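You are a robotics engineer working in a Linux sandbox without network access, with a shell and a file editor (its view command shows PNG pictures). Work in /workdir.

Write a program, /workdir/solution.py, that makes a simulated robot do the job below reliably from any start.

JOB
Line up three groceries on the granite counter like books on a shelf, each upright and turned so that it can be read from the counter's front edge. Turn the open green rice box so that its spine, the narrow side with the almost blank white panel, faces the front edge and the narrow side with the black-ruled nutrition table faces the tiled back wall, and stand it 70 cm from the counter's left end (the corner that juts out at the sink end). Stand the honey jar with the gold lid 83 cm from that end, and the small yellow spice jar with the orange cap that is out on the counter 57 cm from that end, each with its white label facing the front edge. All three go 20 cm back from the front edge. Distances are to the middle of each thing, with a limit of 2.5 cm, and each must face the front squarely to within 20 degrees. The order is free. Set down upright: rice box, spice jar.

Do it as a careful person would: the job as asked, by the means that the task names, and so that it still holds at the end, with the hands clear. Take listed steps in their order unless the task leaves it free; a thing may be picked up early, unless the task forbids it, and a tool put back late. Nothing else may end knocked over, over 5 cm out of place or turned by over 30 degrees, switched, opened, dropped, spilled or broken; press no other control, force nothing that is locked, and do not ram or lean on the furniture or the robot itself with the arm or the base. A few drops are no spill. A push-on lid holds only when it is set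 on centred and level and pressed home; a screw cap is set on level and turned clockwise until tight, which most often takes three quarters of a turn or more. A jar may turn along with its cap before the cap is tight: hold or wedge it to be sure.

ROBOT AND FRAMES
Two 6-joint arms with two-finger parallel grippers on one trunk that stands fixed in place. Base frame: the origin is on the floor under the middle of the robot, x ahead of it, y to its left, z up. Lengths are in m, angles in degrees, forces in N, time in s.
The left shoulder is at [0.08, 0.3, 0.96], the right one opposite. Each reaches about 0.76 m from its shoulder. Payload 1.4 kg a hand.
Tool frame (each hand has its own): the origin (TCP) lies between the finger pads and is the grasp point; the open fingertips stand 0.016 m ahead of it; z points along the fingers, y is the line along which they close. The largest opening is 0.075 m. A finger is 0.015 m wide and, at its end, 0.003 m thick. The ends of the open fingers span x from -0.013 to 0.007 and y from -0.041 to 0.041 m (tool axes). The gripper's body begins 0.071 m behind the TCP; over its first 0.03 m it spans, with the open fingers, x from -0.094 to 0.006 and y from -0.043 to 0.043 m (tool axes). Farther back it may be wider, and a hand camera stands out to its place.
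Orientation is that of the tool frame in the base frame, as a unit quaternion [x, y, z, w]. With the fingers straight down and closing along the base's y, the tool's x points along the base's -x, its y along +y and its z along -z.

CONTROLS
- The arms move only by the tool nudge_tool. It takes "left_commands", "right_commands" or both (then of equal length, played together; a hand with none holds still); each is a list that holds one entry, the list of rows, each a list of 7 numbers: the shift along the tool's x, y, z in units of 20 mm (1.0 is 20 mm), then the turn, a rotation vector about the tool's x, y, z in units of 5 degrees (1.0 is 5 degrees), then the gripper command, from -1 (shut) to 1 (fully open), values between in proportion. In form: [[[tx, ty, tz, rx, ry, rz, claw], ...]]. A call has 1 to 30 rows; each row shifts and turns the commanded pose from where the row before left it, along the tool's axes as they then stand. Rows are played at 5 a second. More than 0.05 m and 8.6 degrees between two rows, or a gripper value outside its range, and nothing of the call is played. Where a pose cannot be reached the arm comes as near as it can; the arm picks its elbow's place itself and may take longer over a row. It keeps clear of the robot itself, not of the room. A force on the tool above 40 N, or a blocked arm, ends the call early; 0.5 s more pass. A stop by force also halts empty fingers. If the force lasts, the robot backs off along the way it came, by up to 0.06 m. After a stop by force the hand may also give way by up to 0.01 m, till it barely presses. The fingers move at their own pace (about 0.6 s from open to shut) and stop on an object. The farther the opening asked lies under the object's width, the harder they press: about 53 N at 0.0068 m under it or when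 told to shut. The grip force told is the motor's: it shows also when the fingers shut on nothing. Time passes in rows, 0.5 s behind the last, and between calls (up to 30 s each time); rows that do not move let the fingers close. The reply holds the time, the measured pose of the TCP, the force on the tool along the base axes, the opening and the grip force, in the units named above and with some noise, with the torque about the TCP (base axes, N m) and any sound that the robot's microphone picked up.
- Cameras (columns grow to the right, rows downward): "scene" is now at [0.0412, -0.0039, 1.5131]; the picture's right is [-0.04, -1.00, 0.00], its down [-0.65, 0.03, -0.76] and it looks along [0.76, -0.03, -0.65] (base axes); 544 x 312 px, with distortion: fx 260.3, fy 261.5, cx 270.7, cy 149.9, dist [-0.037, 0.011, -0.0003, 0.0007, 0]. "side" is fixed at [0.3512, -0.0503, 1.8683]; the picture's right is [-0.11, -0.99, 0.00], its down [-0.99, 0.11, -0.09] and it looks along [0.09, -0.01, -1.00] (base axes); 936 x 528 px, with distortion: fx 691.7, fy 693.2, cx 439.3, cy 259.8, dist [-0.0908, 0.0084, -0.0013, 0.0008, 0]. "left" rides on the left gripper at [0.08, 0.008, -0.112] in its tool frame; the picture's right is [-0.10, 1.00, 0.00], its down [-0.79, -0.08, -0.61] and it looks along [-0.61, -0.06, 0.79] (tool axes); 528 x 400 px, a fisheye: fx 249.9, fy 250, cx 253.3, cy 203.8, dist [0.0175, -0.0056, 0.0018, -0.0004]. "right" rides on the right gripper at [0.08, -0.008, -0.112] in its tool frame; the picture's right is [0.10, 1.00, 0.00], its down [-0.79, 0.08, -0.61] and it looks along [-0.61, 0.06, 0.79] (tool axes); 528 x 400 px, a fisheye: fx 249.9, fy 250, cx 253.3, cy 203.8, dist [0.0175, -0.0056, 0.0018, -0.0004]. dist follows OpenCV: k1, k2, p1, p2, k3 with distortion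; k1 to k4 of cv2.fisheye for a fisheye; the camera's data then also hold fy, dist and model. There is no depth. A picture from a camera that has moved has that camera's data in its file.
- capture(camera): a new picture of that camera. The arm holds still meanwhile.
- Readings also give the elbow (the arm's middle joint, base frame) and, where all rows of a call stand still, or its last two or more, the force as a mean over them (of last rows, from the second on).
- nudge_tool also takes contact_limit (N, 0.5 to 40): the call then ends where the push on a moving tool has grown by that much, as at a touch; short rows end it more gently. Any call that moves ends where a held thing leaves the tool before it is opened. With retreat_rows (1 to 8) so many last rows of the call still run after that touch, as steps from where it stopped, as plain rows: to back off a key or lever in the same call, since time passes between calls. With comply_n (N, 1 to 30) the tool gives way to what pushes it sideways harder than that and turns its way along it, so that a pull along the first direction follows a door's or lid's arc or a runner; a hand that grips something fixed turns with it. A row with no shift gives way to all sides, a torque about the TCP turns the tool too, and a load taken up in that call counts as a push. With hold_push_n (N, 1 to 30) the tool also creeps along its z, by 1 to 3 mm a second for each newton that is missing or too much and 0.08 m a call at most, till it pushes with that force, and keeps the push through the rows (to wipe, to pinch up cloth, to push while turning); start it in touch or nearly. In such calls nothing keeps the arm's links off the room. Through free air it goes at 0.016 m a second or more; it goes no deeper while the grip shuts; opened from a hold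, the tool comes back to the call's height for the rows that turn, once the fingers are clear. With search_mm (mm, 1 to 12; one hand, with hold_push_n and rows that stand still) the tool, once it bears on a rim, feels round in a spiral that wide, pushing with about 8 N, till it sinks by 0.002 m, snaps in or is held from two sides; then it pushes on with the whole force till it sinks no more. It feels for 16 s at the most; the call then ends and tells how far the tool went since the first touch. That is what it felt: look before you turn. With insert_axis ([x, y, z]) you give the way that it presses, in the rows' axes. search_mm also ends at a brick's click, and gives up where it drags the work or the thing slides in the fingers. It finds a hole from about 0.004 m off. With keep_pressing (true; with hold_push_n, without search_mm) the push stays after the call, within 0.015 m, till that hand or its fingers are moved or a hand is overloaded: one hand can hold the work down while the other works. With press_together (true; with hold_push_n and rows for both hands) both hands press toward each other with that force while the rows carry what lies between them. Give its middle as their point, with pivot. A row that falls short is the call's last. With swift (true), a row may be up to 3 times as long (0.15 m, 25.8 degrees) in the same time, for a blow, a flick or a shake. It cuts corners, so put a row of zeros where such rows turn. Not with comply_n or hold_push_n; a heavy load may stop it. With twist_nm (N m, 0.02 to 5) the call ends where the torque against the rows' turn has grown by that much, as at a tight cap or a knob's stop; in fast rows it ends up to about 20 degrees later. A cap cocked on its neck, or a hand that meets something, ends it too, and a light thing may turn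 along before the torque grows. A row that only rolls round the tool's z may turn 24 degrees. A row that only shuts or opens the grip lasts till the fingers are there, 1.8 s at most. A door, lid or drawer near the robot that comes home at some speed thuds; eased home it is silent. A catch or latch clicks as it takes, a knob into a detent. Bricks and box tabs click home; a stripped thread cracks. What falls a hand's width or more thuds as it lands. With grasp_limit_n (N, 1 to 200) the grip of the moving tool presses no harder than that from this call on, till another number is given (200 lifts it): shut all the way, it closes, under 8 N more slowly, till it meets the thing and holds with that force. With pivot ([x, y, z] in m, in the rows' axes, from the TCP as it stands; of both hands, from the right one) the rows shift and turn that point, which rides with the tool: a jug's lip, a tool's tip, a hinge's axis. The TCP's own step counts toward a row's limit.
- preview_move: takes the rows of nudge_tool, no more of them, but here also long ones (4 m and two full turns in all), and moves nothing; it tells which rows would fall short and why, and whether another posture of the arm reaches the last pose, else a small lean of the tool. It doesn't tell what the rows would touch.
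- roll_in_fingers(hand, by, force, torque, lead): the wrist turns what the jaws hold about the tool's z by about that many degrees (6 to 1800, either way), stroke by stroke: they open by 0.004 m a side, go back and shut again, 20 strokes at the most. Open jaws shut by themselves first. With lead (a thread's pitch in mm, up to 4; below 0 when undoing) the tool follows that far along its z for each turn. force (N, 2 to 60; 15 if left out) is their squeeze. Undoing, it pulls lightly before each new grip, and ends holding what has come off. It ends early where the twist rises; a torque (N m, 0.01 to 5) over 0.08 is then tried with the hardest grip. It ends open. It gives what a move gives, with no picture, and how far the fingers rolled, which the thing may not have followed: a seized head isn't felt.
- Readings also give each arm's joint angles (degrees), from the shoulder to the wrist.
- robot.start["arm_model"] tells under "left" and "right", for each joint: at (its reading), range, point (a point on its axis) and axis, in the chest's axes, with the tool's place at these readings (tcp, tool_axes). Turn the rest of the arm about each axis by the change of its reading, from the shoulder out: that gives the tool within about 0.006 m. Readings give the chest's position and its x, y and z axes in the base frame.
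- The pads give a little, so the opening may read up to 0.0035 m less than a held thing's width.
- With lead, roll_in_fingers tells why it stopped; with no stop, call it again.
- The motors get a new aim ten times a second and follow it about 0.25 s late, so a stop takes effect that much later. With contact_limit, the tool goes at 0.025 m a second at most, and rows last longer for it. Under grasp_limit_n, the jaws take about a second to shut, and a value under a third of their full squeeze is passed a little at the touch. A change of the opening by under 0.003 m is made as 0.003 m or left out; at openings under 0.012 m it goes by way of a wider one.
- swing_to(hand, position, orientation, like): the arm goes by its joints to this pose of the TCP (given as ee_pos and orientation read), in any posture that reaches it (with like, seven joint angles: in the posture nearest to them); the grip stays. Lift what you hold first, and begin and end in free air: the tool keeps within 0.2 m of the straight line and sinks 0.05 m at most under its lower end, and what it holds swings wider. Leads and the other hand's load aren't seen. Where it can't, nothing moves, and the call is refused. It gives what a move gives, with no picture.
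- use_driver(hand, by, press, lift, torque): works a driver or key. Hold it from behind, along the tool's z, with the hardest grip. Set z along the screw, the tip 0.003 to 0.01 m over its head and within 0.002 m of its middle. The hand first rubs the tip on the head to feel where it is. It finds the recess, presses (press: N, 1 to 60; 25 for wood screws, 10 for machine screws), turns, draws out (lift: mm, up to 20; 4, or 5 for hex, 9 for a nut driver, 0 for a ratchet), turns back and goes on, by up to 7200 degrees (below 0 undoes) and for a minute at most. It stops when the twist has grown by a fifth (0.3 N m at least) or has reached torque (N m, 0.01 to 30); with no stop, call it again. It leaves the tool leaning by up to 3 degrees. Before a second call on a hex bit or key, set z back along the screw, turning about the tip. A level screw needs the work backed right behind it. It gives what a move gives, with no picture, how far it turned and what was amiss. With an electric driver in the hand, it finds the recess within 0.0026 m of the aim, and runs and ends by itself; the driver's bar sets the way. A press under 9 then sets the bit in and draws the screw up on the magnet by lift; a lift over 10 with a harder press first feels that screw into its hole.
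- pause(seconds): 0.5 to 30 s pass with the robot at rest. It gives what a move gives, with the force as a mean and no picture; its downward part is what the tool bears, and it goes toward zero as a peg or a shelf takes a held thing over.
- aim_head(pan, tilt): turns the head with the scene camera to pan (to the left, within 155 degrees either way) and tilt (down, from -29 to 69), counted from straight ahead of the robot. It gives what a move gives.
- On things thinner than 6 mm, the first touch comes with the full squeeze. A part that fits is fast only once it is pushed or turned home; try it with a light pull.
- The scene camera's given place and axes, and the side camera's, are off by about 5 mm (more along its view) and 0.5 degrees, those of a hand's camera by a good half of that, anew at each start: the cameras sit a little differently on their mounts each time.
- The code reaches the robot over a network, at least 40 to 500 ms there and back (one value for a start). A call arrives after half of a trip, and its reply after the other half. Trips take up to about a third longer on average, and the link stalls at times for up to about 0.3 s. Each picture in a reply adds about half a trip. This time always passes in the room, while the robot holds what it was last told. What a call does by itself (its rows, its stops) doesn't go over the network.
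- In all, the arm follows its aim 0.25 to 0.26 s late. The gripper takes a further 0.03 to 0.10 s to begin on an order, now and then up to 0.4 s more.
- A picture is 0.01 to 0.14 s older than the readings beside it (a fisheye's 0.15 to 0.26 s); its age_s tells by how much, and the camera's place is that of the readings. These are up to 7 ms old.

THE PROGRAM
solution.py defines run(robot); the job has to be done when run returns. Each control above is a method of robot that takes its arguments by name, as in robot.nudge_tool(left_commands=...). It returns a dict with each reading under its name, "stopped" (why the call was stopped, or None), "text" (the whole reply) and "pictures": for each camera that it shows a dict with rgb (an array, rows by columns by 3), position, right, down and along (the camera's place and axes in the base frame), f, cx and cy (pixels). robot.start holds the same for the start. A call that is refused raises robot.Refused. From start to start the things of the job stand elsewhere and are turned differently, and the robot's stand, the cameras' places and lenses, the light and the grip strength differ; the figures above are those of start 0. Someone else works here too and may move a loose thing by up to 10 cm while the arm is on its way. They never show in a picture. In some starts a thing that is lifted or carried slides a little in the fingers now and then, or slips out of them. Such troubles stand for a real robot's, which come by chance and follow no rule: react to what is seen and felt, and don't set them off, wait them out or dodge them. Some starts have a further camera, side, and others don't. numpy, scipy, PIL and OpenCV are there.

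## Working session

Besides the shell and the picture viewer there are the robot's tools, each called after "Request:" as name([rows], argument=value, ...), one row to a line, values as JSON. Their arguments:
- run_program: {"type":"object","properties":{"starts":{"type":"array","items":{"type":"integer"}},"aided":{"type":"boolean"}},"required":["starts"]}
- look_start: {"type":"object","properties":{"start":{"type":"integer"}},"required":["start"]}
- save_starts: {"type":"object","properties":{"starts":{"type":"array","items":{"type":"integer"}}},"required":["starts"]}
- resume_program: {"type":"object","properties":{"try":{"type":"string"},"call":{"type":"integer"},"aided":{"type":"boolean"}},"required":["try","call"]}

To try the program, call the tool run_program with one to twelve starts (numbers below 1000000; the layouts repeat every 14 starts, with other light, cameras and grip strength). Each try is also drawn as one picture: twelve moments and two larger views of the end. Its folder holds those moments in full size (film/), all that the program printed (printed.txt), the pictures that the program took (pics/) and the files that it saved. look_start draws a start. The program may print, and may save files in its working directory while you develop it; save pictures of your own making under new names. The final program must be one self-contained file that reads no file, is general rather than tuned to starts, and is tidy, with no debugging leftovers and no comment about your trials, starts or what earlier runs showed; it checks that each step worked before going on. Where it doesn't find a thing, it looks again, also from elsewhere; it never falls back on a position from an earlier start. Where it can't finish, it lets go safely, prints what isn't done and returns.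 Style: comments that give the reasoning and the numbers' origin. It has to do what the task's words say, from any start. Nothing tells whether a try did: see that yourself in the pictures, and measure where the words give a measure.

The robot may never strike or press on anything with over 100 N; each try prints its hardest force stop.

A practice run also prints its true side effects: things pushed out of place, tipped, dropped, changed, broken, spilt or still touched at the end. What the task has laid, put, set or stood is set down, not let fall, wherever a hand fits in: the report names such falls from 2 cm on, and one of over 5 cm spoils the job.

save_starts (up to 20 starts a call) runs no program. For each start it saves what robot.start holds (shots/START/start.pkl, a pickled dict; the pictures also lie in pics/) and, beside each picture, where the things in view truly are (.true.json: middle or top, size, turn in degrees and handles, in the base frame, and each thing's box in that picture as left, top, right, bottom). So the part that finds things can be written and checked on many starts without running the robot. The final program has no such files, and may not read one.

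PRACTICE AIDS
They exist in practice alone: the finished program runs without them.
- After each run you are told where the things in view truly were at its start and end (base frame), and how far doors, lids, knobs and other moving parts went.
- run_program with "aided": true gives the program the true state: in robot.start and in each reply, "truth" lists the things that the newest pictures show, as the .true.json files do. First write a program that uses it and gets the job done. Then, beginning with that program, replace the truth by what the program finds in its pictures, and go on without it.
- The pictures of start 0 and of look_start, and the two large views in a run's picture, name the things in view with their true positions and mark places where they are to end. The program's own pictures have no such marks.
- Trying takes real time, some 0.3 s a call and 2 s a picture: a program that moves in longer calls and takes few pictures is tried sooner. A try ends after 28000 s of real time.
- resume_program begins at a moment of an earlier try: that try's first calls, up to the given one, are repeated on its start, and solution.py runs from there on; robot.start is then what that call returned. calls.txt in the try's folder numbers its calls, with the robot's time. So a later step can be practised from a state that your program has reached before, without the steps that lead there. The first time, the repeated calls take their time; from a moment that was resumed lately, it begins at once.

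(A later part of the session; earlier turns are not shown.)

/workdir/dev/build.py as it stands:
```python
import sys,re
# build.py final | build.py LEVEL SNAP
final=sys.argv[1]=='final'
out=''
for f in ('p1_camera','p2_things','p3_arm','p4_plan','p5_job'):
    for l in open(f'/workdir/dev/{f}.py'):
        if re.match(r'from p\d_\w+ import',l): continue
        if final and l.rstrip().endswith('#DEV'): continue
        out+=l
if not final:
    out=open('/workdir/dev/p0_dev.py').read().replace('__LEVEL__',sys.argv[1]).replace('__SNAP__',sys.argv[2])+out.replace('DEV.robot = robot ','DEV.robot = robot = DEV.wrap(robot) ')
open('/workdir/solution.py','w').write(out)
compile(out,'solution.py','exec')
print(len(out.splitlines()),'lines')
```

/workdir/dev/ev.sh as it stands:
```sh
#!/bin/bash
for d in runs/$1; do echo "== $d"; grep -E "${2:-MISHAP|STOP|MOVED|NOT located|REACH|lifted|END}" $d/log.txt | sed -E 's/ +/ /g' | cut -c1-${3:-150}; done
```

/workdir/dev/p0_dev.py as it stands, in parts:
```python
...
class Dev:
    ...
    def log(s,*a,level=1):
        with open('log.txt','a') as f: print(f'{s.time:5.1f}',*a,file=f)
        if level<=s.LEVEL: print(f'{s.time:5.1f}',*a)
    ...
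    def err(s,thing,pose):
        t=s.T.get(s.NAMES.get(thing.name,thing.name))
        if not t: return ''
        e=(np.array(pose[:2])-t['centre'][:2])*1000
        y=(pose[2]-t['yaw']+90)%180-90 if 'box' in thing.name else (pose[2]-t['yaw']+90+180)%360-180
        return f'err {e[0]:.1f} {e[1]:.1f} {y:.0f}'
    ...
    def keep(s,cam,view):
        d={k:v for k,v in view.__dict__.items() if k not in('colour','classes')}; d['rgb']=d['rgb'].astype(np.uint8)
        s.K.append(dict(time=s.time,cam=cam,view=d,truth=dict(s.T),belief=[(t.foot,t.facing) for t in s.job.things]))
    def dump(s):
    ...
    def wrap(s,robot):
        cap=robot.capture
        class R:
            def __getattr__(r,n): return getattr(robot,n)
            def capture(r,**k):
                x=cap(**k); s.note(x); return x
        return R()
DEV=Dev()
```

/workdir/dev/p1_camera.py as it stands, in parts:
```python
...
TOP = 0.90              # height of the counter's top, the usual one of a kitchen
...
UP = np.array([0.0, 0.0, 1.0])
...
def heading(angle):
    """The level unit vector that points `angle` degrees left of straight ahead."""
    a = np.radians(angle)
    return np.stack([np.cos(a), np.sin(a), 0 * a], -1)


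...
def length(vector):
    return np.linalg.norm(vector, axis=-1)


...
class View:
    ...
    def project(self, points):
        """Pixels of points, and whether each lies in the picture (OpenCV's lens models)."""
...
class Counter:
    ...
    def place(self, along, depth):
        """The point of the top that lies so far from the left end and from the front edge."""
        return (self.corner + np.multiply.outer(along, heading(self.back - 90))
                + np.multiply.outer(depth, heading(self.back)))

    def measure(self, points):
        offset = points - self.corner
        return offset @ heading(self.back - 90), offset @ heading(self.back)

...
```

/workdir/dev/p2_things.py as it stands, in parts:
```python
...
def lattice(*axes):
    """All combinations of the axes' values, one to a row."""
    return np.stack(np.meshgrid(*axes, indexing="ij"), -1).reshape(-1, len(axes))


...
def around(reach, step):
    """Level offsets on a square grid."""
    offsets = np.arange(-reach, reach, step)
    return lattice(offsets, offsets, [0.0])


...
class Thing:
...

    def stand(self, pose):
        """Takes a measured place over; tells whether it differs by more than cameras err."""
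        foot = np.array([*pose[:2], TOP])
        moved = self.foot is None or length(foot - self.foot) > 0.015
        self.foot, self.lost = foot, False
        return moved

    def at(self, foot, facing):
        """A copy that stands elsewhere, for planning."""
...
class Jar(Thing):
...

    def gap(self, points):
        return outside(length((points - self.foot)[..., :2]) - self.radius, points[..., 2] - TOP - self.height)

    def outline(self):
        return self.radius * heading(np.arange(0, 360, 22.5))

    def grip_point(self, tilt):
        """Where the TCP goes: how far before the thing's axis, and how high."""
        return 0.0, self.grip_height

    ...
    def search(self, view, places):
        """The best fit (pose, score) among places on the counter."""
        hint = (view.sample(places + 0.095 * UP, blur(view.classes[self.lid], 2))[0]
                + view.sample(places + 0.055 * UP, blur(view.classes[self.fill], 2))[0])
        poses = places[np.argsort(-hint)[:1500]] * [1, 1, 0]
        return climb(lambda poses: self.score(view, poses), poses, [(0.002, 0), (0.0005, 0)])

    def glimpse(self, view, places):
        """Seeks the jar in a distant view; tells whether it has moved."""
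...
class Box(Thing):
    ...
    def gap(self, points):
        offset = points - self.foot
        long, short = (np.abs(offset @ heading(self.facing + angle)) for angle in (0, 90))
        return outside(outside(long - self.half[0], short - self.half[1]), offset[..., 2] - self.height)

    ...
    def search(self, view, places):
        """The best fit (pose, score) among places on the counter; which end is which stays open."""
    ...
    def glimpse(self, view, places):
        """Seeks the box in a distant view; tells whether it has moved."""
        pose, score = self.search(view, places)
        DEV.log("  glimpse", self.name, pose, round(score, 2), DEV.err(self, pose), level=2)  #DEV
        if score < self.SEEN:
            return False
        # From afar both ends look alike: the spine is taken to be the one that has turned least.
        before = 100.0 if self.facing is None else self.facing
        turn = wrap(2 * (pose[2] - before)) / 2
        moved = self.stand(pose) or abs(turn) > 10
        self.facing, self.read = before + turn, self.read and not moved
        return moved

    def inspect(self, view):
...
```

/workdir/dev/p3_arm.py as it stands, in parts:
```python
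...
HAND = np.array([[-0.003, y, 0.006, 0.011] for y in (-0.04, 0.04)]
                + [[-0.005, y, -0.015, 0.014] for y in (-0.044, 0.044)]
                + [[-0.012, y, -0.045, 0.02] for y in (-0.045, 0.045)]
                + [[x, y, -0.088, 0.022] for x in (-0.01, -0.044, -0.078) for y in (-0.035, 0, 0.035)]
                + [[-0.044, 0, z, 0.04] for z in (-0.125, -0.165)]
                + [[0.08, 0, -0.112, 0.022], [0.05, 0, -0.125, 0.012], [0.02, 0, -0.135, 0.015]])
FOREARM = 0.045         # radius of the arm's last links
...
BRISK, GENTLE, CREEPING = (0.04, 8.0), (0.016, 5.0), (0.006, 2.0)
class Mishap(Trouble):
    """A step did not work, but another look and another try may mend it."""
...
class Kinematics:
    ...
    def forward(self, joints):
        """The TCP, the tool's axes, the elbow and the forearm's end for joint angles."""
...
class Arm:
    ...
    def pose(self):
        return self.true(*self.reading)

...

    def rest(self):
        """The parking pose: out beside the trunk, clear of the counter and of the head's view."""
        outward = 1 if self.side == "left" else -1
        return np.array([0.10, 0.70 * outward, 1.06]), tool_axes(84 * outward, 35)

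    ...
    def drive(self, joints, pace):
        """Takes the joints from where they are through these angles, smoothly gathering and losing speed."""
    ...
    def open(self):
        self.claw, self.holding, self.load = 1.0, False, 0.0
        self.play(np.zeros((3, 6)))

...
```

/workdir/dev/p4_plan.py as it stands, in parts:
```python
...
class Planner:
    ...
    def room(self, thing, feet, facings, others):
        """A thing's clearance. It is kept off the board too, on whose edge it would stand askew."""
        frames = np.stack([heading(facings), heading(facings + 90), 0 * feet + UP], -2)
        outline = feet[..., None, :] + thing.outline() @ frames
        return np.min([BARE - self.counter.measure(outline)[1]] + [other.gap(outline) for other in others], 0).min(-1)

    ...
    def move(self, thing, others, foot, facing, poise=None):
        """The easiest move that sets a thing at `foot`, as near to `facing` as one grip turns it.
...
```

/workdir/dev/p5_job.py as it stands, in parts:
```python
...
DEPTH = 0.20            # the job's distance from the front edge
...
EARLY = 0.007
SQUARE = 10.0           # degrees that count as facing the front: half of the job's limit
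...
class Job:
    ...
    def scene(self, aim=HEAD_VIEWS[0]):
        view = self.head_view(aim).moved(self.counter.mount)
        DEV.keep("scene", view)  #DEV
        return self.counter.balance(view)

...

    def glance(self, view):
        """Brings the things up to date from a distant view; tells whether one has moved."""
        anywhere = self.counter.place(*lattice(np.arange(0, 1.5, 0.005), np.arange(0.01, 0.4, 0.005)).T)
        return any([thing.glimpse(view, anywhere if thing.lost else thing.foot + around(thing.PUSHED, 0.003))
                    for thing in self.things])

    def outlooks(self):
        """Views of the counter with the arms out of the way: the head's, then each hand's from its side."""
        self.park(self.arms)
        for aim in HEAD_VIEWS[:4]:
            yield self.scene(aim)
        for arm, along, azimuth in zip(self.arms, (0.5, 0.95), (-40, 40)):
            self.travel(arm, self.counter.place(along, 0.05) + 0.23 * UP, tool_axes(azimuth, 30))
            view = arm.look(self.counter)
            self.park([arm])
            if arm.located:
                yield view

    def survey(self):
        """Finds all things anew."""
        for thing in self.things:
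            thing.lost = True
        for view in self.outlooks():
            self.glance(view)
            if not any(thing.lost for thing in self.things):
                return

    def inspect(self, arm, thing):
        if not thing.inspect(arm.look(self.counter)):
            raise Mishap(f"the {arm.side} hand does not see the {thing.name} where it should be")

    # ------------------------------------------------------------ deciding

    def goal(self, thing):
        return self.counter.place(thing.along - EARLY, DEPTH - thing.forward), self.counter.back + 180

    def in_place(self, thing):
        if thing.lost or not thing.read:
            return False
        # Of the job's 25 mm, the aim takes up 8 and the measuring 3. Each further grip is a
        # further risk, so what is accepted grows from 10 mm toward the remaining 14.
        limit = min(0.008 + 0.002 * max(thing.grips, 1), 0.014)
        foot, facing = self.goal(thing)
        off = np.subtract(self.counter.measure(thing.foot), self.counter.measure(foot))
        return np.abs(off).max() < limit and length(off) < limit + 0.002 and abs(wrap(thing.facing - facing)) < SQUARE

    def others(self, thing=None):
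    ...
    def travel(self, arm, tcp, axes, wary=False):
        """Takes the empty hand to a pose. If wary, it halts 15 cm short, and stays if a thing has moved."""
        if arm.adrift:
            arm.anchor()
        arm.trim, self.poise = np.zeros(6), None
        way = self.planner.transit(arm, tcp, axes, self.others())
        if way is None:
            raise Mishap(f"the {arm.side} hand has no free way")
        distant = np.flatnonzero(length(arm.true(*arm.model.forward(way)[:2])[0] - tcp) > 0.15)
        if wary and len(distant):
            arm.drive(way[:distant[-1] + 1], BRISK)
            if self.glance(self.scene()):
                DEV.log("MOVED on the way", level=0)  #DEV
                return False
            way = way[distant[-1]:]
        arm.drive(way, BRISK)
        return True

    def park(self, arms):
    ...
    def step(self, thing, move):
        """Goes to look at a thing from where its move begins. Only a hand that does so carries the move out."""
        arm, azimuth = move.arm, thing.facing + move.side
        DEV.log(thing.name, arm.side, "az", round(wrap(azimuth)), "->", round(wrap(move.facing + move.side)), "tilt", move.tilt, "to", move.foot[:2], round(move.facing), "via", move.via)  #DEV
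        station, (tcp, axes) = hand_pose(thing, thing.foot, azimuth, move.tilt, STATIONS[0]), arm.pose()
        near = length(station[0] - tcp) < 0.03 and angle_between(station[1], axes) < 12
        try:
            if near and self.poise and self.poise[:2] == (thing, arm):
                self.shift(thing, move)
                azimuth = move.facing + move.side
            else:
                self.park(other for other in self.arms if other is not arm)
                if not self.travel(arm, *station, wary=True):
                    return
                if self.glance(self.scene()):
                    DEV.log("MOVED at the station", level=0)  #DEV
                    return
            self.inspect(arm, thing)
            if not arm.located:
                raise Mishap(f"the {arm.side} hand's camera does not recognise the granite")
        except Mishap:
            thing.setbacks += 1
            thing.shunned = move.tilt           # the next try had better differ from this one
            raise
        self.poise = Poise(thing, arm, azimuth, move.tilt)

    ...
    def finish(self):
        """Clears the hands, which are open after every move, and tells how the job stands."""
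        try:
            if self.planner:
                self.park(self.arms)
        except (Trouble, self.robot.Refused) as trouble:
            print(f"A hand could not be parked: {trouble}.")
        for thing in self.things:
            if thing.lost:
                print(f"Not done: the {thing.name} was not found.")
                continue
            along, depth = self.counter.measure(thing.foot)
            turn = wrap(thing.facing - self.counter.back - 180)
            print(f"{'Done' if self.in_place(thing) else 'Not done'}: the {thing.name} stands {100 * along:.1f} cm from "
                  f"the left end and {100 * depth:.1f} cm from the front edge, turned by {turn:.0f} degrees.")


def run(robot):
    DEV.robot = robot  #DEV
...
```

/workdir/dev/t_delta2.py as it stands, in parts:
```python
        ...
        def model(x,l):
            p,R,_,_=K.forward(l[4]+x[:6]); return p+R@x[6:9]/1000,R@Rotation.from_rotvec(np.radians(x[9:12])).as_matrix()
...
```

```bash
cd /workdir; sed -n '/^150.7 rice/,$p' runs/011_start39/log.txt | grep -v "reach" | cut -c1-170 | head -60; sed -n '/^ 63.9 NOT/,/^118.5/p' runs/010_start27/log.txt | cut -c1-170; grep -A3 -B12 "^ 80.2 rice" runs/010_start27/log.txt | cut -c1-170
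```

```text
150.7 rice box right az 2 -> 0 tilt 62 to [ 0.542 -0.047] 180 via [ 0.497 -0.044  0.5  ]
150.7   transit 59 ease 0.024 0.076
155.8   glimpse rice box [ 0.532 -0.04   1.5  ] 0.56 err -2.2 0.3 2
155.8   glimpse honey jar [ 0.549 -0.18 ] 0.23 err -1.5 -0.1 -179
155.8   glimpse spice jar [0.516 0.22 ] 0.69 err 0.3 -0.3 -133
159.2   glimpse rice box [ 0.427 -0.008  2.4  ] 0.12 err -107.2 32.3 2
159.2   glimpse honey jar [ 0.589 -0.196] 0.2 err 39.0 -16.1 -179
159.2   glimpse spice jar [0.516 0.22 ] 0.69 err 0.3 -0.3 -133
161.6   located (211, 228) shift [ 11.728  -6.929 -16.744] change [ 9.231 -9.013 -1.23 ] twist [-4.097  3.112  0.807]
161.6   inspect rice box [   0.533   -0.04  -178.5  ] 0.66 err -0.7 0.3 2 ruling 0.0053098258
161.6 spice jar left az -58 -> -15 tilt 50 to [0.549 0.083] 180 via [0.533 0.151 0.5  ]
161.6   transit 64 ease 0.027 0.07
172.7   transit 0 ease 0.043 0.065
177.5   glimpse rice box [ 0.532 -0.04   1.5  ] 0.56 err -2.2 0.3 2
177.5   glimpse honey jar [ 0.551 -0.181] 0.67 err 1.0 -1.1 -179
177.5   glimpse spice jar [0.516 0.219] 0.69 err -0.2 -0.8 -133
180.8   glimpse rice box [ 0.532 -0.04   1.5  ] 0.56 err -2.2 0.3 2
180.8   glimpse honey jar [ 0.551 -0.181] 0.67 err 1.0 -1.1 -179
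180.8   glimpse spice jar [0.516 0.22 ] 0.68 err 0.3 -0.3 -133
183.1   located (418, 439) shift [-1.344  0.778  4.247] change [ 12.852   7.282 -11.108] twist [ 2.789 -4.083  0.303]
183.1   inspect spice jar [0.515 0.218] 130.0 0.98 err -1.2 -1.8 -3
183.1 spice jar left az -60 -> -10 tilt 50 to [0.549 0.083] 180 via [0.532 0.15  0.5  ]
187.0   located (371, 389) shift [-0.927 -0.39   4.984] change [ 0.417 -1.168  0.737] twist [ 2.507 -4.334  0.506]
187.0   inspect spice jar [0.515 0.218] 133.0 0.97 err -0.7 -1.8 0
193.7   shut 0.0411 26.5 [2.364 1.053 1.384]
196.1      (moved spice jar [-0.003  0.     0.013] 0.0 z0 0.912 tilt 1 )
196.1   lifted [-0.636 -0.147 -5.416] 0.0411
205.5      (moved spice jar [ 0.031 -0.144  0.015] 50.0 z0 0.93 tilt 2 )
206.7   located (134, 142) shift [-4.021 -5.208 12.844] change [-3.094 -4.818  7.859] twist [-0.033 -4.609  0.862]
206.7   carried [-3.43  -5.366 12.944] 0.0411 ([0.544, 0.076, 0.981], -87.0, 2, 0.93)
208.9      (moved spice jar [0.002 0.005 0.006] 0.0 z0 0.937 tilt 0 )
211.8      (moved spice jar [ 0.001  0.    -0.003] 0.0 z0 0.931 tilt 1 )
213.3      (moved spice jar [ 0.002 -0.001 -0.007] 0.0 z0 0.925 tilt 0 )
213.3   down 26.8 [ 0.6 -1.8  3.3] 0.0411
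215.1      (moved spice jar [-0.001  0.001 -0.011] 0.0 z0 0.914 tilt 1 )
215.1   down 15.9 [0.6 0.  2.4] 0.0411
216.8      (moved spice jar [ 0.    0.   -0.01] 0.0 z0 0.904 tilt 0 )
216.8   down 5.9 [ 0.4 -0.6  2.4] 0.0411
218.3      (moved spice jar [ 0.     0.    -0.004] 0.0 z0 0.9 tilt 0 )
218.3   down 1.9 [ 0.6   -0.3    1.944] 0.0411
220.3   press 0.9 [-0.4 -0.8 -1. ] 0.0411
227.4   located (256, 267) shift [-3.972 -6.613 13.656] change [ 0.049 -1.405  0.812] twist [-0.142 -4.633  0.873]
227.4   inspect spice jar [0.548 0.079] 183.0 0.99 err -1.0 -0.6 0
227.4 rice box left az 2 -> 0 tilt 62 to [ 0.542 -0.047] 180 via [ 0.497 -0.044  0.5  ]
227.4   transit 53 ease 0.024 0.07
230.8   glimpse rice box [ 0.532 -0.04   1.5  ] 0.56 err -2.2 0.3 2
230.8   glimpse honey jar [ 0.551 -0.181] 0.67 err 1.0 -1.1 -179
230.8   glimpse spice jar [0.55 0.08] 0.64 err 1.0 -0.1 177
234.0   glimpse rice box [  0.424  -0.051 158.6  ] 0.05 err -110.2 -10.7 -21
234.0   glimpse honey jar [ 0.552 -0.187] 0.33 err 1.5 -7.1 -179
234.0   glimpse spice jar [0.614 0.103] 0.11 err 65.0 22.9 177
236.4   located (189, 214) shift [-11.877 -12.157  13.504] change [-7.906 -5.545 -0.152] twist [-1.384 -4.243  0.566]
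236.4   inspect rice box [   0.532   -0.04  -178.5  ] 0.69 err -2.2 -0.2 2 ruling 0.002703286
236.4 rice box left az 2 -> 0 tilt 62 to [ 0.542 -0.047] 180 via [ 0.497 -0.044  0.5  ]
240.4   located (123, 134) shift [-11.333 -10.938  13.286] change [ 0.544  1.22  -0.218] twist [-1.12  -4.34   0.678]
240.4   inspect rice box [   0.532   -0.04  -178.5  ] 0.64 err -1.7 -0.2 2 ruling 0.0069830273
246.3   shut 0.0473 15.9 [1.417 0.395 3.186]
250.3      (moved long grain rice box [-0.004  0.002  0.013] 0.0 z0 0.911 tilt 1 )
250.3   lifted [-3.183  0.695 -2.514] 0.0473
254.9      (moved long grain rice box [ 0.006 -0.007 -0.001] -2.0 z0 0.912 tilt 2 )
 62.9      (moved long grain rice box [ 0.056 -0.014  0.003] 48.0 z0 0.915 tilt 2 )
 63.9   NOT located (52, 53)
 63.9   carried [-2.491 -0.008 -4.288] 0.0472 ([0.531, -0.008, 1.002], -1.0, 2, 0.915)
 65.6    reach [ 0.191 -2.192  2.788] [-0.237 -0.469 -0.423] dq [ 0.121 -0.125 -0.02  -0.555 -0.21  -0.301] trim [ 0.   0.4 -0.  -0.   0.   0.1]
 67.0    reach [1.591 0.508 2.188] [-0.617 -0.465  0.293] dq [-0.144 -0.097  0.049 -0.539  0.072  0.269] trim [ 0.1  0.3 -0.  -0.3 -0.1 -0.1]
 68.8      (moved long grain rice box [-0.001  0.    -0.012] 0.0 z0 0.905 tilt 2 )
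 68.8   down 5.9 [-1.   1.  -1.9] 0.0472
 70.2      (moved long grain rice box [ 0.     0.    -0.005] 0.0 z0 0.9 tilt 2 )
 70.2   down 0.2 [-1.3    0.8    0.212] 0.0472
 73.8   press -1.9 [-0.7 -0.1 -2.1] 0.0476
 80.2   located (241, 245) shift [-15.86   -4.017  14.369] change [ -8.529 -10.649   5.257] twist [-4.573 -2.364  0.119]
 80.2   inspect rice box [   0.531   -0.007 -180.37 ] 0.56 err 0.6 2.1 2 ruling 0.0038811746
 80.2 rice box left az 0 -> 0 tilt 70 to [0.544 0.005] 180 via [ 0.497 -0.001  0.5  ]
 82.3    reach [ 1.342 -0.508 -1.088] [ 0.132 -0.143  0.054] dq [-0.025  0.333 -0.092 -0.397  0.113 -0.221] trim [0. 0. 0. 0. 0. 0.]
 83.4   located (163, 166) shift [-17.307  -4.783  14.534] change [-1.447 -0.766  0.165] twist [-4.473 -2.618 -0.183]
 83.4   inspect rice box [  0.53   -0.006 179.63 ] 0.54 err -0.4 2.6 2 ruling 0.003614266
```

```bash
cd /workdir/dev; cp -r ../dev /tmp/dev_backup_1; python3 - <<'E'
import re
def sub(f,a,b):
    s=open(f).read(); assert s.count(a)==1,(f,a,s.count(a)); open(f,'w').write(s.replace(a,b))
# things
sub('p2_things.py','''    def stand(self, pose):
        """Takes a measured place over; tells whether it differs by more than cameras err."""
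        foot = np.array([*pose[:2], TOP])
        moved = self.foot is None or length(foot - self.foot) > 0.015
        self.foot, self.lost = foot, False
        return moved
''','''    def stand(self, pose):
        self.foot, self.lost = np.array([*pose[:2], TOP]), False

    def footprint(self, feet, facings):
        """Points on the outline of its foot, were it to stand at these places."""
        frames = np.stack([heading(facings), heading(facings + 90), 0 * feet + UP], -2)
        return feet[..., None, :] + self.outline() @ frames
''')
sub('p2_things.py','''        moved = self.stand(pose) or abs(turn) > 10
        self.facing, self.read = before + turn, self.read and not moved
        return moved
''','''        moved = self.foot is None or length(pose[:2] - self.foot[:2]) > 0.012 or abs(turn) > 10
        self.facing, self.read, self.lost = before + turn, self.read and not moved, False
        if not self.read:                       # a hand's close view tells the place better
            self.stand(pose)
        return moved
''')
sub('p4_plan.py','''        frames = np.stack([heading(facings), heading(facings + 90), 0 * feet + UP], -2)
        outline = feet[..., None, :] + thing.outline() @ frames
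''','''        outline = thing.footprint(feet, facings)
''')
sub('p3_arm.py','''    def rest(self):
''','''    def gap(self, points):
        """The distance of points from the arm as it stands; its spheres are 15 mm too large, for its errors."""
        (tcp, axes), (elbow, end) = self.pose(), self.model.forward(self.angles)[2:]
        links = np.r_[np.linspace(self.model.base, elbow, 8), np.linspace(elbow, end, 8)]
        centres, radii = np.r_[links, tcp + HAND[:, :3] @ axes.T], np.r_[np.full(len(links), FOREARM), HAND[:, 3]]
        return (length(points[..., None, :] - centres) - radii).min(-1) - 0.015

    def rest(self):
''')
sub('p5_job.py','''    def glance(self, view):
        """Brings the things up to date from a distant view; tells whether one has moved."""
        anywhere = self.counter.place(*lattice(np.arange(0, 1.5, 0.005), np.arange(0.01, 0.4, 0.005)).T)
        return any([thing.glimpse(view, anywhere if thing.lost else thing.foot + around(thing.PUSHED, 0.003))
                    for thing in self.things])

''','')
sub('p5_job.py','''        for thing in self.things:
            thing.lost = True
        for view in self.outlooks():
            self.glance(view)
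            if not any(thing.lost for thing in self.things):
                return
''','''        anywhere = self.counter.place(*lattice(np.arange(0, 1.5, 0.005), np.arange(0.01, 0.4, 0.005)).T)
        for thing in self.things:
            thing.lost = True
        for view in self.outlooks():
            for thing in self.things:
                if thing.lost:
                    thing.glimpse(view, anywhere)
            if not any(thing.lost for thing in self.things):
                return

    def in_sight(self, view, thing, others):
        """Whether a view shows all of a thing. A half hidden one would seem to stand elsewhere."""
        outline = thing.footprint(thing.foot, thing.facing)
        hull = np.r_[outline + 0.03 * UP, outline + thing.height * UP]
        rays = np.linspace(hull, view.position, 60)
        return view.project(hull)[1].all() and all(body.gap(rays).min() > 0 for body in self.arms + others)

    def watch(self):
        """Has the head make sure that nobody has moved a thing, as far as it sees past the arm."""
        view = self.scene()
        for thing in (one for one in self.things if not one.lost):
            found, others = copy.copy(thing), self.others(thing)
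            found.lost = True
            moved = found.glimpse(view, thing.foot + around(thing.PUSHED, 0.003))
            DEV.log("    sight", thing.name, self.in_sight(view, thing, others), self.in_sight(view, found, others), level=2)  #DEV
            gone = (moved or found.lost) and self.in_sight(view, thing, others)
            if gone or moved and self.in_sight(view, found, others):
                thing.foot, thing.facing, thing.read = found.foot, found.facing, found.read
                raise Mishap(f"the {thing.name} has moved")
''')
sub('p5_job.py','''        # Of the job's 25 mm, the aim takes up 8 and the measuring 3. Each further grip is a
        # further risk, so what is accepted grows from 10 mm toward the remaining 14.
        limit = min(0.008 + 0.002 * max(thing.grips, 1), 0.014)
        foot, facing = self.goal(thing)
        off = np.subtract(self.counter.measure(thing.foot), self.counter.measure(foot))
        return np.abs(off).max() < limit and length(off) < limit + 0.002 and abs(wrap(thing.facing - facing)) < SQUARE
''','''        along, depth = self.counter.measure(thing.foot)
        off = np.hypot(abs(along - thing.along + EARLY) + EARLY, depth - DEPTH)     # from the farther of the two
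        # The measuring takes up 4 mm of the job's 25. Each further grip is a further risk,
        # so what is accepted grows from 19 mm to the remaining 21.
        limit = np.clip(0.018 + 0.001 * thing.grips, 0.019, 0.021)
        return off < limit and abs(wrap(thing.facing - self.goal(thing)[1])) < SQUARE
''')
sub('p5_job.py','''        """Takes the empty hand to a pose. If wary, it halts 15 cm short, and stays if a thing has moved."""
''','''        """Takes the empty hand to a pose. If wary, the head checks the things 15 cm short of it and there."""
''')
sub('p5_job.py','''            if self.glance(self.scene()):
                DEV.log("MOVED on the way", level=0)  #DEV
                return False
            way = way[distant[-1]:]
        arm.drive(way, BRISK)
        return True
''','''            self.watch()
            way = way[distant[-1]:]
        arm.drive(way, BRISK)
        if wary:
            self.watch()
''')
sub('p5_job.py','''                if not self.travel(arm, *station, wary=True):
                    return
                if self.glance(self.scene()):
                    DEV.log("MOVED at the station", level=0)  #DEV
                    return
''','''                self.travel(arm, *station, wary=thing.setbacks < 4)     # so many alarms are false ones
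''')
sub('p5_job.py','''            thing.shunned = move.tilt           # the next try had better differ from this one
''','''            if thing.setbacks > 1:              # no mere chance: the next try had better differ
                thing.shunned = move.tilt
''')
sub('p0_dev.py','''belief=[(t.foot,t.facing) for t in s.job.things]))''','''belief=[(t.foot,t.facing) for t in s.job.things],arms=[(a.angles,a.pose()) for a in s.job.arms]))''')
E
grep -n "stand(" p*.py; python3 build.py 0 0
```

```text
p2_things.py:47:    def stand(self, pose):
p2_things.py:138:        self.stand(pose)
p2_things.py:151:        self.stand(pose)
p2_things.py:302:            self.stand(pose)
p2_things.py:315:        self.stand(pose)
p5_job.py:274:        thing.stand(tcp + before * heading(azimuth))
1387 lines
```

Request:
run_program(starts=[6,42,43,44,45,46,47,48], aided=true)

```text
start 6: the program ran to its end; ended at 236 s after 138 calls; force stops 0; side effects: none; picture: runs/012_start6/film.png
truly, at the start (base frame, m): long grain rice box middle [0.456, -0.112, 0.985], turned -90.0 degrees; counter front strip top [0.48, -0.35, 0.9], turned -90.0 degrees; honey jar middle [0.511, -0.278, 0.948], turned -74.0 degrees; spice jar middle [0.519, 0.233, 0.95], turned 125.0 degrees; lid middle [0.511, -0.278, 0.992], turned -73.0 degrees; lid middle [0.519, 0.233, 0.994], turned 125.0 degrees; top left drawer unit drawer middle [0.593, 0.39, 0.78], slid to 0.0 (shut 0.0, open 0.475); kitchen scale tare button middle [0.654, 0.465, 0.919], slid to -0.0 (shut 0.0, open 0.002); second left drawer unit drawer middle [0.593, 0.39, 0.636], slid to 0.0 (shut 0.0, open 0.475); right pan cupboard door middle [0.394, -0.221, 0.511], turned to 0.0 degrees (shut 0.0,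 open 108.0); water jug middle [0.72, 0.29, 0.972], turned 110.0 degrees; top right drawer unit drawer middle [0.593, -0.6, 0.78], slid to 0.0 (shut 0.0, open 0.475)
truly, at the end (base frame, m): long grain rice box middle [0.535, -0.049, 0.985], turned -1.0 degrees; counter front strip top [0.48, -0.35, 0.9], turned -90.0 degrees; honey jar middle [0.547, -0.176, 0.948], turned -90.0 degrees; spice jar middle [0.547, 0.078, 0.95], turned -90.0 degrees
truly, parts that move: top left drawer unit drawer slides from 0 (shut) to 475 (open) mm: 0 at the start, 0 to 0 on the way, 0 at the end; kitchen scale tare button slides from 0 (shut) to 2 (open) mm: -0 at the start, -0 to -0 on the way, -0 at the end; second left drawer unit drawer slides from 0 (shut) to 475 (open) mm: 0 at the start, 0 to 0 on the way, 0 at the end; right pan cupboard door turns from 0 (shut) to 108 (open) degrees: 0 at the start, 0 to 0 on the way, 0 at the end; top right drawer unit drawer slides from 0 (shut) to 475 (open) mm: 0 at the start, 0 to 0 on the way, 0 at the end; left stove knob turns from 0 (shut) to 165 (open) degrees: 0 at the start, 0 to 0 on the way, 0 at the end
 12.3 corner [0.35  0.648 0.9  ] -0.009127655872260073
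Done: the rice box stands 69.5 cm from the left end and 18.6 cm from the front edge, turned by 1 degrees.
Done: the honey jar stands 82.2 cm from the left end and 19.6 cm from the front edge, turned by 1 degrees.
Done: the spice jar stands 56.8 cm from the left end and 19.7 cm from the front edge, turned by -2 degrees.
235.6 END grips [1, 1, 2]

start 42: the program ran to its end; ended at 213 s after 112 calls; force stops 0; side effects: none; picture: runs/012_start42/film.png
truly, at the start (base frame, m): long grain rice box middle [0.502, -0.081, 0.985], turned -90.0 degrees; counter front strip top [0.48, -0.35, 0.9], turned -90.0 degrees; honey jar middle [0.513, -0.208, 0.948], turned -163.0 degrees; spice jar middle [0.521, 0.228, 0.95], turned 4.0 degrees; lid middle [0.513, -0.208, 0.992], turned -163.0 degrees; lid middle [0.521, 0.228, 0.994], turned 4.0 degrees; top left drawer unit drawer middle [0.593, 0.39, 0.78], slid to 0.0 (shut 0.0, open 0.475); kitchen scale tare button middle [0.654, 0.465, 0.919], slid to -0.0 (shut 0.0, open 0.002); second left drawer unit drawer middle [0.593, 0.39, 0.636], slid to 0.0 (shut 0.0, open 0.475); right pan cupboard door middle [0.394, -0.221, 0.511], turned to 0.0 degrees (shut 0.0, open 108.0); water jug middle [0.72, 0.29, 0.972], turned 110.0 degrees; top right drawer unit drawer middle [0.593, -0.6, 0.78], slid to 0.0 (shut 0.0, open 0.475)
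truly, at the end (base frame, m): long grain rice box middle [0.542, -0.045, 0.985], turned -1.0 degrees; counter front strip top [0.48, -0.35, 0.9], turned -90.0 degrees; honey jar middle [0.545, -0.178, 0.948], turned -91.0 degrees; spice jar middle [0.549, 0.083, 0.95], turned -90.0 degrees
truly, parts that move: top left drawer unit drawer slides from 0 (shut) to 475 (open) mm: 0 at the start, 0 to 0 on the way, 0 at the end; kitchen scale tare button slides from 0 (shut) to 2 (open) mm: -0 at the start, -0 to -0 on the way, -0 at the end; second left drawer unit drawer slides from 0 (shut) to 475 (open) mm: 0 at the start, 0 to 0 on the way, 0 at the end; right pan cupboard door turns from 0 (shut) to 108 (open) degrees: 0 at the start, 0 to 0 on the way, 0 at the end; top right drawer unit drawer slides from 0 (shut) to 475 (open) mm: 0 at the start, 0 to 0 on the way, 0 at the end
 12.7 corner [0.35  0.646 0.9  ] 0.0425936673009137
Done: the rice box stands 69.1 cm from the left end and 19.1 cm from the front edge, turned by 0 degrees.
Done: the honey jar stands 82.5 cm from the left end and 19.3 cm from the front edge, turned by -0 degrees.
Done: the spice jar stands 56.5 cm from the left end and 19.8 cm from the front edge, turned by -3 degrees.
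210.2 END grips [1, 1, 1]

start 43: the program ran to its end; ended at 240 s after 131 calls; force stops 0; side effects: none; picture: runs/012_start43/film.png
truly, at the start (base frame, m): long grain rice box middle [0.468, -0.036, 0.985], turned -90.0 degrees; counter front strip top [0.48, -0.35, 0.9], turned -90.0 degrees; honey jar middle [0.55, -0.409, 0.948], turned 146.0 degrees; spice jar middle [0.529, 0.211, 0.95], turned 8.0 degrees; lid middle [0.529, 0.211, 0.994], turned 8.0 degrees; lid middle [0.55, -0.409, 0.992], turned 146.0 degrees; top left drawer unit drawer middle [0.593, 0.39, 0.78], slid to 0.0 (shut 0.0, open 0.475); kitchen scale tare button middle [0.654, 0.465, 0.919], slid to -0.0 (shut 0.0, open 0.002); second left drawer unit drawer middle [0.593, 0.39, 0.636], slid to 0.0 (shut 0.0, open 0.475); right pan cupboard door middle [0.394, -0.221, 0.511], turned to 0.0 degrees (shut 0.0, open 108.0); water jug middle [0.72, 0.29, 0.972], turned 110.0 degrees; top right drawer unit drawer middle [0.593, -0.6, 0.78], slid to 0.0 (shut 0.0, open 0.475)
truly, at the end (base frame, m): long grain rice box middle [0.542, -0.044, 0.985], turned -1.0 degrees; counter front strip top [0.48, -0.35, 0.9], turned -90.0 degrees; honey jar middle [0.555, -0.182, 0.948], turned -89.0 degrees; spice jar middle [0.549, 0.086, 0.95], turned -88.0 degrees
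truly, parts that move: top left drawer unit drawer slides from 0 (shut) to 475 (open) mm: 0 at the start, 0 to 0 on the way, 0 at the end; kitchen scale tare button slides from 0 (shut) to 2 (open) mm: -0 at the start, -0 to -0 on the way, -0 at the end; second left drawer unit drawer slides from 0 (shut) to 475 (open) mm: 0 at the start, 0 to 0 on the way, 0 at the end; right pan cupboard door turns from 0 (shut) to 108 (open) degrees: 0 at the start, 0 to 0 on the way, 0 at the end; top right drawer unit drawer slides from 0 (shut) to 475 (open) mm: 0 at the start, 0 to 0 on the way, 0 at the end; left stove knob turns from 0 (shut) to 165 (open) degrees: 0 at the start, 0 to 0 on the way, 0 at the end; second right drawer unit drawer slides from 0 (shut) to 475 (open) mm: 0 at the start, 0 to 0 on the way, 0 at the end
 12.3 corner [0.351 0.645 0.9  ] 0.04865747530167646
Looking again: the rice box slides in the fingers.
Done: the rice box stands 69.0 cm from the left end and 19.2 cm from the front edge, turned by 1 degrees.
Done: the honey jar stands 82.8 cm from the left end and 20.4 cm from the front edge, turned by 1 degrees.
Done: the spice jar stands 56.0 cm from the left end and 19.8 cm from the front edge, turned by -0 degrees.
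239.5 END grips [2, 1, 1]

start 44: the program ran to its end; ended at 214 s after 108 calls; force stops 0; side effects: none; picture: runs/012_start44/film.png
truly, at the start (base frame, m): long grain rice box middle [0.458, -0.09, 0.985], turned -90.0 degrees; counter front strip top [0.43, -0.3, 0.9], turned -90.0 degrees; honey jar middle [0.494, -0.344, 0.948], turned -86.0 degrees; spice jar middle [0.473, 0.281, 0.95], turned -58.0 degrees; lid middle [0.473, 0.281, 0.994], turned -58.0 degrees; lid middle [0.494, -0.344, 0.992], turned -86.0 degrees; top left drawer unit drawer middle [0.543, 0.44, 0.78], slid to 0.0 (shut 0.0, open 0.475); water jug middle [0.67, 0.34, 0.972], turned 110.0 degrees; kitchen scale tare button middle [0.604, 0.515, 0.919], slid to -0.0 (shut 0.0, open 0.002); left stove knob middle [0.604, -0.61, 0.958], turned to 0.0 degrees (shut 0.0, open 165.0); top right drawer unit drawer middle [0.543, -0.55, 0.78], slid to 0.0 (shut 0.0, open 0.475)
truly, at the end (base frame, m): long grain rice box middle [0.494, -0.002, 0.985], turned 0.0 degrees; counter front strip top [0.43, -0.3, 0.9], turned -90.0 degrees; honey jar middle [0.5, -0.126, 0.948], turned -91.0 degrees; spice jar middle [0.5, 0.133, 0.95], turned -88.0 degrees
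truly, parts that move: top left drawer unit drawer slides from 0 (shut) to 475 (open) mm: 0 at the start, 0 to 0 on the way, 0 at the end; kitchen scale tare button slides from 0 (shut) to 2 (open) mm: -0 at the start, -0 to -0 on the way, -0 at the end; left stove knob turns from 0 (shut) to 165 (open) degrees: 0 at the start, 0 to 0 on the way, 0 at the end; top right drawer unit drawer slides from 0 (shut) to 475 (open) mm: 0 at the start, 0 to 0 on the way, 0 at the end; second left drawer unit drawer slides from 0 (shut) to 475 (open) mm: 0 at the start, 0 to 0 on the way, 0 at the end; second right drawer unit drawer slides from 0 (shut) to 475 (open) mm: 0 at the start, 0 to 0 on the way, 0 at the end
 11.2 corner [0.301 0.697 0.9  ] 0.07868784337207946
Done: the rice box stands 69.8 cm from the left end and 19.0 cm from the front edge, turned by 1 degrees.
Done: the honey jar stands 82.2 cm from the left end and 19.7 cm from the front edge, turned by -0 degrees.
Done: the spice jar stands 56.4 cm from the left end and 19.8 cm from the front edge, turned by -0 degrees.
213.1 END grips [1, 1, 1]

start 45: the program ran to its end; ended at 345 s after 160 calls; force stops 0; side effects: none; picture: runs/012_start45/film.png
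truly, at the start (base frame, m): long grain rice box middle [0.477, 0.003, 0.985], turned -90.0 degrees; counter front strip top [0.48, -0.25, 0.9], turned -90.0 degrees; honey jar middle [0.511, -0.299, 0.948], turned 56.0 degrees; spice jar middle [0.521, 0.31, 0.95], turned -35.0 degrees; lid middle [0.511, -0.299, 0.992], turned 56.0 degrees; lid middle [0.521, 0.31, 0.994], turned -35.0 degrees; top left drawer unit drawer middle [0.593, 0.49, 0.78], slid to 0.0 (shut 0.0, open 0.475); top right drawer unit drawer middle [0.593, -0.5, 0.78], slid to 0.0 (shut 0.0, open 0.475); right pan cupboard door middle [0.394, -0.121, 0.511], turned to 0.0 degrees (shut 0.0, open 108.0); second left drawer unit drawer middle [0.593, 0.49, 0.636], slid to 0.0 (shut 0.0, open 0.475); left pan cupboard door middle [0.394, 0.121, 0.511], turned to 0.0 degrees (shut 0.0, open 108.0); second right drawer unit drawer middle [0.593, -0.5, 0.636], slid to 0.0 (shut 0.0, open 0.475); water jug middle [0.72, 0.39, 0.972], turned 110.0 degrees; kitchen scale tare button middle [0.654, 0.565, 0.919], slid to -0.0 (shut 0.0, open 0.002); left stove knob middle [0.654, -0.56, 0.958], turned to 0.0 degrees (shut 0.0, open 165.0)
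truly, at the end (base frame, m): long grain rice box middle [0.544, 0.057, 0.985], turned -1.0 degrees; counter front strip top [0.48, -0.25, 0.9], turned -90.0 degrees; honey jar middle [0.551, -0.08, 0.948], turned -89.0 degrees; spice jar middle [0.55, 0.188, 0.95], turned -89.0 degrees
truly, parts that move: top left drawer unit drawer slides from 0 (shut) to 475 (open) mm: 0 at the start, 0 to 0 on the way, 0 at the end; top right drawer unit drawer slides from 0 (shut) to 475 (open) mm: 0 at the start, 0 to 0 on the way, 0 at the end; right pan cupboard door turns from 0 (shut) to 108 (open) degrees: 0 at the start, 0 to 0 on the way, 0 at the end; second left drawer unit drawer slides from 0 (shut) to 475 (open) mm: 0 at the start, 0 to 0 on the way, 0 at the end; left pan cupboard door turns from 0 (shut) to 108 (open) degrees: 0 at the start, 0 to 0 on the way, 0 at the end; second right drawer unit drawer slides from 0 (shut) to 475 (open) mm: 0 at the start, 0 to 0 on the way, 0 at the end; kitchen scale tare button slides from 0 (shut) to 2 (open) mm: -0 at the start, -0 to -0 on the way, -0 at the end; left stove knob turns from 0 (shut) to 165 (open) degrees: 0 at the start, 0 to 0 on the way, 0 at the end
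 13.8 corner [0.349 0.744 0.9  ] 0.09653981498599826
Done: the rice box stands 68.9 cm from the left end and 19.5 cm from the front edge, turned by 1 degrees.
Done: the honey jar stands 82.5 cm from the left end and 19.9 cm from the front edge, turned by 1 degrees.
Done: the spice jar stands 55.9 cm from the left end and 19.9 cm from the front edge, turned by -1 degrees.
340.9 END grips [2, 2, 1]

start 46: the program ran to its end; ended at 210 s after 117 calls; force stops 0; side effects: none; picture: runs/012_start46/film.png
truly, at the start (base frame, m): long grain rice box middle [0.508, -0.122, 0.985], turned -90.0 degrees; counter front strip top [0.48, -0.35, 0.9], turned -90.0 degrees; honey jar middle [0.549, -0.393, 0.948], turned -127.0 degrees; spice jar middle [0.544, 0.215, 0.95], turned -135.0 degrees; lid middle [0.544, 0.215, 0.994], turned -135.0 degrees; lid middle [0.549, -0.393, 0.992], turned -127.0 degrees; top left drawer unit drawer middle [0.593, 0.39, 0.78], slid to 0.0 (shut 0.0, open 0.475); kitchen scale tare button middle [0.654, 0.465, 0.919], slid to -0.0 (shut 0.0, open 0.002); second left drawer unit drawer middle [0.593, 0.39, 0.636], slid to 0.0 (shut 0.0, open 0.475); right pan cupboard door middle [0.394, -0.221, 0.511], turned to 0.0 degrees (shut 0.0, open 108.0); water jug middle [0.72, 0.29, 0.972], turned 110.0 degrees; top right drawer unit drawer middle [0.593, -0.6, 0.78], slid to 0.0 (shut 0.0, open 0.475)
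truly, at the end (base frame, m): long grain rice box middle [0.535, -0.046, 0.985], turned -1.0 degrees; counter front strip top [0.48, -0.35, 0.9], turned -90.0 degrees; honey jar middle [0.548, -0.174, 0.948], turned -87.0 degrees; spice jar middle [0.545, 0.081, 0.95], turned -91.0 degrees
truly, parts that move: top left drawer unit drawer slides from 0 (shut) to 475 (open) mm: 0 at the start, 0 to 0 on the way, 0 at the end; kitchen scale tare button slides from 0 (shut) to 2 (open) mm: -0 at the start, -0 to -0 on the way, -0 at the end; second left drawer unit drawer slides from 0 (shut) to 475 (open) mm: 0 at the start, 0 to 0 on the way, 0 at the end; right pan cupboard door turns from 0 (shut) to 108 (open) degrees: 0 at the start, 0 to 0 on the way, 0 at the end; top right drawer unit drawer slides from 0 (shut) to 475 (open) mm: 0 at the start, 0 to 0 on the way, 0 at the end; left stove knob turns from 0 (shut) to 165 (open) degrees: 0 at the start, 0 to 0 on the way, 0 at the end; second right drawer unit drawer slides from 0 (shut) to 475 (open) mm: 0 at the start, 0 to 0 on the way, 0 at the end; blender speed dial turns from 0 (shut) to 120 (open) degrees: 0 at the start, 0 to 0 on the way, 0 at the end
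 12.6 corner [0.35  0.645 0.9  ] 0.019001910174965934
Done: the rice box stands 69.1 cm from the left end and 18.5 cm from the front edge, turned by -0 degrees.
Done: the honey jar stands 82.0 cm from the left end and 19.7 cm from the front edge, turned by 4 degrees.
Done: the spice jar stands 56.6 cm from the left end and 19.6 cm from the front edge, turned by -3 degrees.
210.1 END grips [1, 1, 1]

start 47: the program ran to its end; ended at 200 s after 109 calls; force stops 0; side effects: none; picture: runs/012_start47/film.png
truly, at the start (base frame, m): long grain rice box middle [0.469, 0.023, 0.985], turned -90.0 degrees; counter front strip top [0.48, -0.25, 0.9], turned -90.0 degrees; honey jar middle [0.521, -0.126, 0.948], turned 167.0 degrees; spice jar middle [0.523, 0.327, 0.95], turned -95.0 degrees; lid middle [0.523, 0.327, 0.994], turned -95.0 degrees; lid middle [0.521, -0.126, 0.992], turned 167.0 degrees; top left drawer unit drawer middle [0.593, 0.49, 0.78], slid to 0.0 (shut 0.0, open 0.475); top right drawer unit drawer middle [0.593, -0.5, 0.78], slid to 0.0 (shut 0.0, open 0.475); right pan cupboard door middle [0.394, -0.121, 0.511], turned to 0.0 degrees (shut 0.0, open 108.0); left pan cupboard door middle [0.394, 0.121, 0.511], turned to 0.0 degrees (shut 0.0, open 108.0); second left drawer unit drawer middle [0.593, 0.49, 0.636], slid to 0.0 (shut 0.0, open 0.475); second right drawer unit drawer middle [0.593, -0.5, 0.636], slid to 0.0 (shut 0.0, open 0.475); water jug middle [0.72, 0.39, 0.972], turned 110.0 degrees; kitchen scale tare button middle [0.654, 0.565, 0.919], slid to -0.0 (shut 0.0, open 0.002); left stove knob middle [0.654, -0.56, 0.958], turned to 0.0 degrees (shut 0.0, open 165.0)
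truly, at the end (base frame, m): long grain rice box middle [0.537, 0.051, 0.985], turned -1.0 degrees; counter front strip top [0.48, -0.25, 0.9], turned -90.0 degrees; honey jar middle [0.55, -0.076, 0.948], turned -87.0 degrees; spice jar middle [0.548, 0.183, 0.95], turned -90.0 degrees
truly, parts that move: top left drawer unit drawer slides from 0 (shut) to 475 (open) mm: 0 at the start, 0 to 0 on the way, 0 at the end; top right drawer unit drawer slides from 0 (shut) to 475 (open) mm: 0 at the start, 0 to 0 on the way, 0 at the end; right pan cupboard door turns from 0 (shut) to 108 (open) degrees: 0 at the start, 0 to 0 on the way, 0 at the end; left pan cupboard door turns from 0 (shut) to 108 (open) degrees: 0 at the start, 0 to 0 on the way, 0 at the end; second left drawer unit drawer slides from 0 (shut) to 475 (open) mm: 0 at the start, 0 to 0 on the way, 0 at the end; second right drawer unit drawer slides from 0 (shut) to 475 (open) mm: 0 at the start, 0 to 0 on the way, 0 at the end; kitchen scale tare button slides from 0 (shut) to 2 (open) mm: -0 at the start, -0 to -0 on the way, -0 at the end; left stove knob turns from 0 (shut) to 165 (open) degrees: 0 at the start, 0 to 0 on the way, 0 at the end
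 12.6 corner [0.349 0.748 0.9  ] -0.0025626317498818373
Done: the rice box stands 69.5 cm from the left end and 18.6 cm from the front edge, turned by 0 degrees.
Done: the honey jar stands 82.1 cm from the left end and 19.9 cm from the front edge, turned by 3 degrees.
Done: the spice jar stands 56.3 cm from the left end and 19.7 cm from the front edge, turned by -1 degrees.
200.2 END grips [1, 1, 1]

start 48: the program ran to its end; ended at 270 s after 136 calls; force stops 0; side effects: none; picture: runs/012_start48/film.png
truly, at the start (base frame, m): long grain rice box middle [0.456, -0.112, 0.985], turned -90.0 degrees; counter front strip top [0.48, -0.35, 0.9], turned -90.0 degrees; honey jar middle [0.511, -0.278, 0.948], turned -74.0 degrees; spice jar middle [0.519, 0.233, 0.95], turned 125.0 degrees; lid middle [0.511, -0.278, 0.992], turned -73.0 degrees; lid middle [0.519, 0.233, 0.994], turned 125.0 degrees; top left drawer unit drawer middle [0.593, 0.39, 0.78], slid to 0.0 (shut 0.0, open 0.475); kitchen scale tare button middle [0.654, 0.465, 0.919], slid to -0.0 (shut 0.0, open 0.002); second left drawer unit drawer middle [0.593, 0.39, 0.636], slid to 0.0 (shut 0.0, open 0.475); right pan cupboard door middle [0.394, -0.221, 0.511], turned to 0.0 degrees (shut 0.0, open 108.0); water jug middle [0.72, 0.29, 0.972], turned 110.0 degrees; top right drawer unit drawer middle [0.593, -0.6, 0.78], slid to 0.0 (shut 0.0, open 0.475)
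truly, at the end (base frame, m): long grain rice box middle [0.537, -0.047, 0.985], turned -2.0 degrees; counter front strip top [0.48, -0.35, 0.9], turned -90.0 degrees; honey jar middle [0.545, -0.178, 0.948], turned -91.0 degrees; spice jar middle [0.549, 0.086, 0.95], turned -92.0 degrees
truly, parts that move: top left drawer unit drawer slides from 0 (shut) to 475 (open) mm: 0 at the start, 0 to 0 on the way, 0 at the end; kitchen scale tare button slides from 0 (shut) to 2 (open) mm: -0 at the start, -0 to -0 on the way, -0 at the end; second left drawer unit drawer slides from 0 (shut) to 475 (open) mm: 0 at the start, 0 to 0 on the way, 0 at the end; right pan cupboard door turns from 0 (shut) to 108 (open) degrees: 0 at the start, 0 to 0 on the way, 0 at the end; top right drawer unit drawer slides from 0 (shut) to 475 (open) mm: 0 at the start, 0 to 0 on the way, 0 at the end; left stove knob turns from 0 (shut) to 165 (open) degrees: 0 at the start, 0 to 0 on the way, 0 at the end; blender speed dial turns from 0 (shut) to 120 (open) degrees: 0 at the start, 0 to 0 on the way, 0 at the end
 13.2 corner [0.35  0.646 0.9  ] 0.01907645278510364
Done: the rice box stands 69.3 cm from the left end and 18.8 cm from the front edge, turned by -2 degrees.
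Done: the honey jar stands 82.5 cm from the left end and 19.4 cm from the front edge, turned by -0 degrees.
Done: the spice jar stands 56.2 cm from the left end and 19.9 cm from the front edge, turned by -1 degrees.
269.1 END grips [1, 1, 2]
```

```bash
cd /workdir; dev/ev.sh '012_*' 'MISHAP|STOP|MOVED|NOT located|REACH|END' 130; python3 - <<'E'
import glob,re
rows=[]
for f in glob.glob('runs/012_*/log.txt'):
    L=open(f).read().splitlines()
    for a,b in zip(L,L[1:]):
        if 'sight' in b and 'glimpse' in a:
            m=re.search(r'glimpse (\w+) \w+ \[.*\] (\S+) err (\S+) (\S+)',a)
            rows.append((m[1],b.split()[-2],b.split()[-1],float(m[2]),(float(m[3])**2+float(m[4])**2)**.5))
import numpy as np
for n in('rice','honey','spice'):
    for s in('True','False'):
        r=np.array([x[3:] for x in rows if x[0]==n and x[1]==s])
        if len(r): print(n,'believed in sight',s,len(r),'score min/med',r[:,0].min(),np.median(r[:,0]),'err med/max',np.median(r[:,1]).round(1),r[:,1].max().round(1))
print([x for x in rows if x[1]=='False' and x[2]=='True' and x[3]>.3])
E
```

```text
== runs/012_start42
 66.6 NOT located (96, 120)
173.7 (MOVED spice jar [ 0.002 -0.003 0. ] -2.0 z0 0.9 tilt 0 )
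210.2 END grips [1, 1, 1]
== runs/012_start43
 61.1 MISHAP the rice box slides in the fingers
239.5 END grips [2, 1, 1]
== runs/012_start44
129.5 NOT located (58, 59)
213.1 END grips [1, 1, 1]
== runs/012_start45
 85.5 NOT located (57, 59)
340.9 END grips [2, 2, 1]
== runs/012_start46
 66.5 NOT located (131, 152)
 81.8 (MOVED long grain rice box [ 0. 0.003 -0.001] 0.0 z0 0.9 tilt 0 )
210.1 END grips [1, 1, 1]
== runs/012_start47
200.2 END grips [1, 1, 1]
== runs/012_start48
 70.5 NOT located (47, 54)
133.7 NOT located (35, 35)
232.8 (MOVED spice jar [0.003 0.001 0. ] 0.0 z0 0.9 tilt 0 )
269.1 END grips [1, 1, 2]
== runs/012_start6
 61.2 NOT located (54, 60)
116.0 NOT located (33, 35)
235.6 END grips [1, 1, 2]
rice believed in sight True 55 score min/med 0.5 0.56 err med/max 2.7 4.0
rice believed in sight False 1 score min/med 0.46 0.46 err med/max 4.7 4.7
honey believed in sight True 44 score min/med 0.53 0.66 err med/max 1.7 3.2
honey believed in sight False 12 score min/med 0.06 0.485 err med/max 2.5 153.2
spice believed in sight True 35 score min/med 0.57 0.66 err med/max 2.2 4.4
spice believed in sight False 21 score min/med 0.08 0.63 err med/max 2.3 149.2
[]
```

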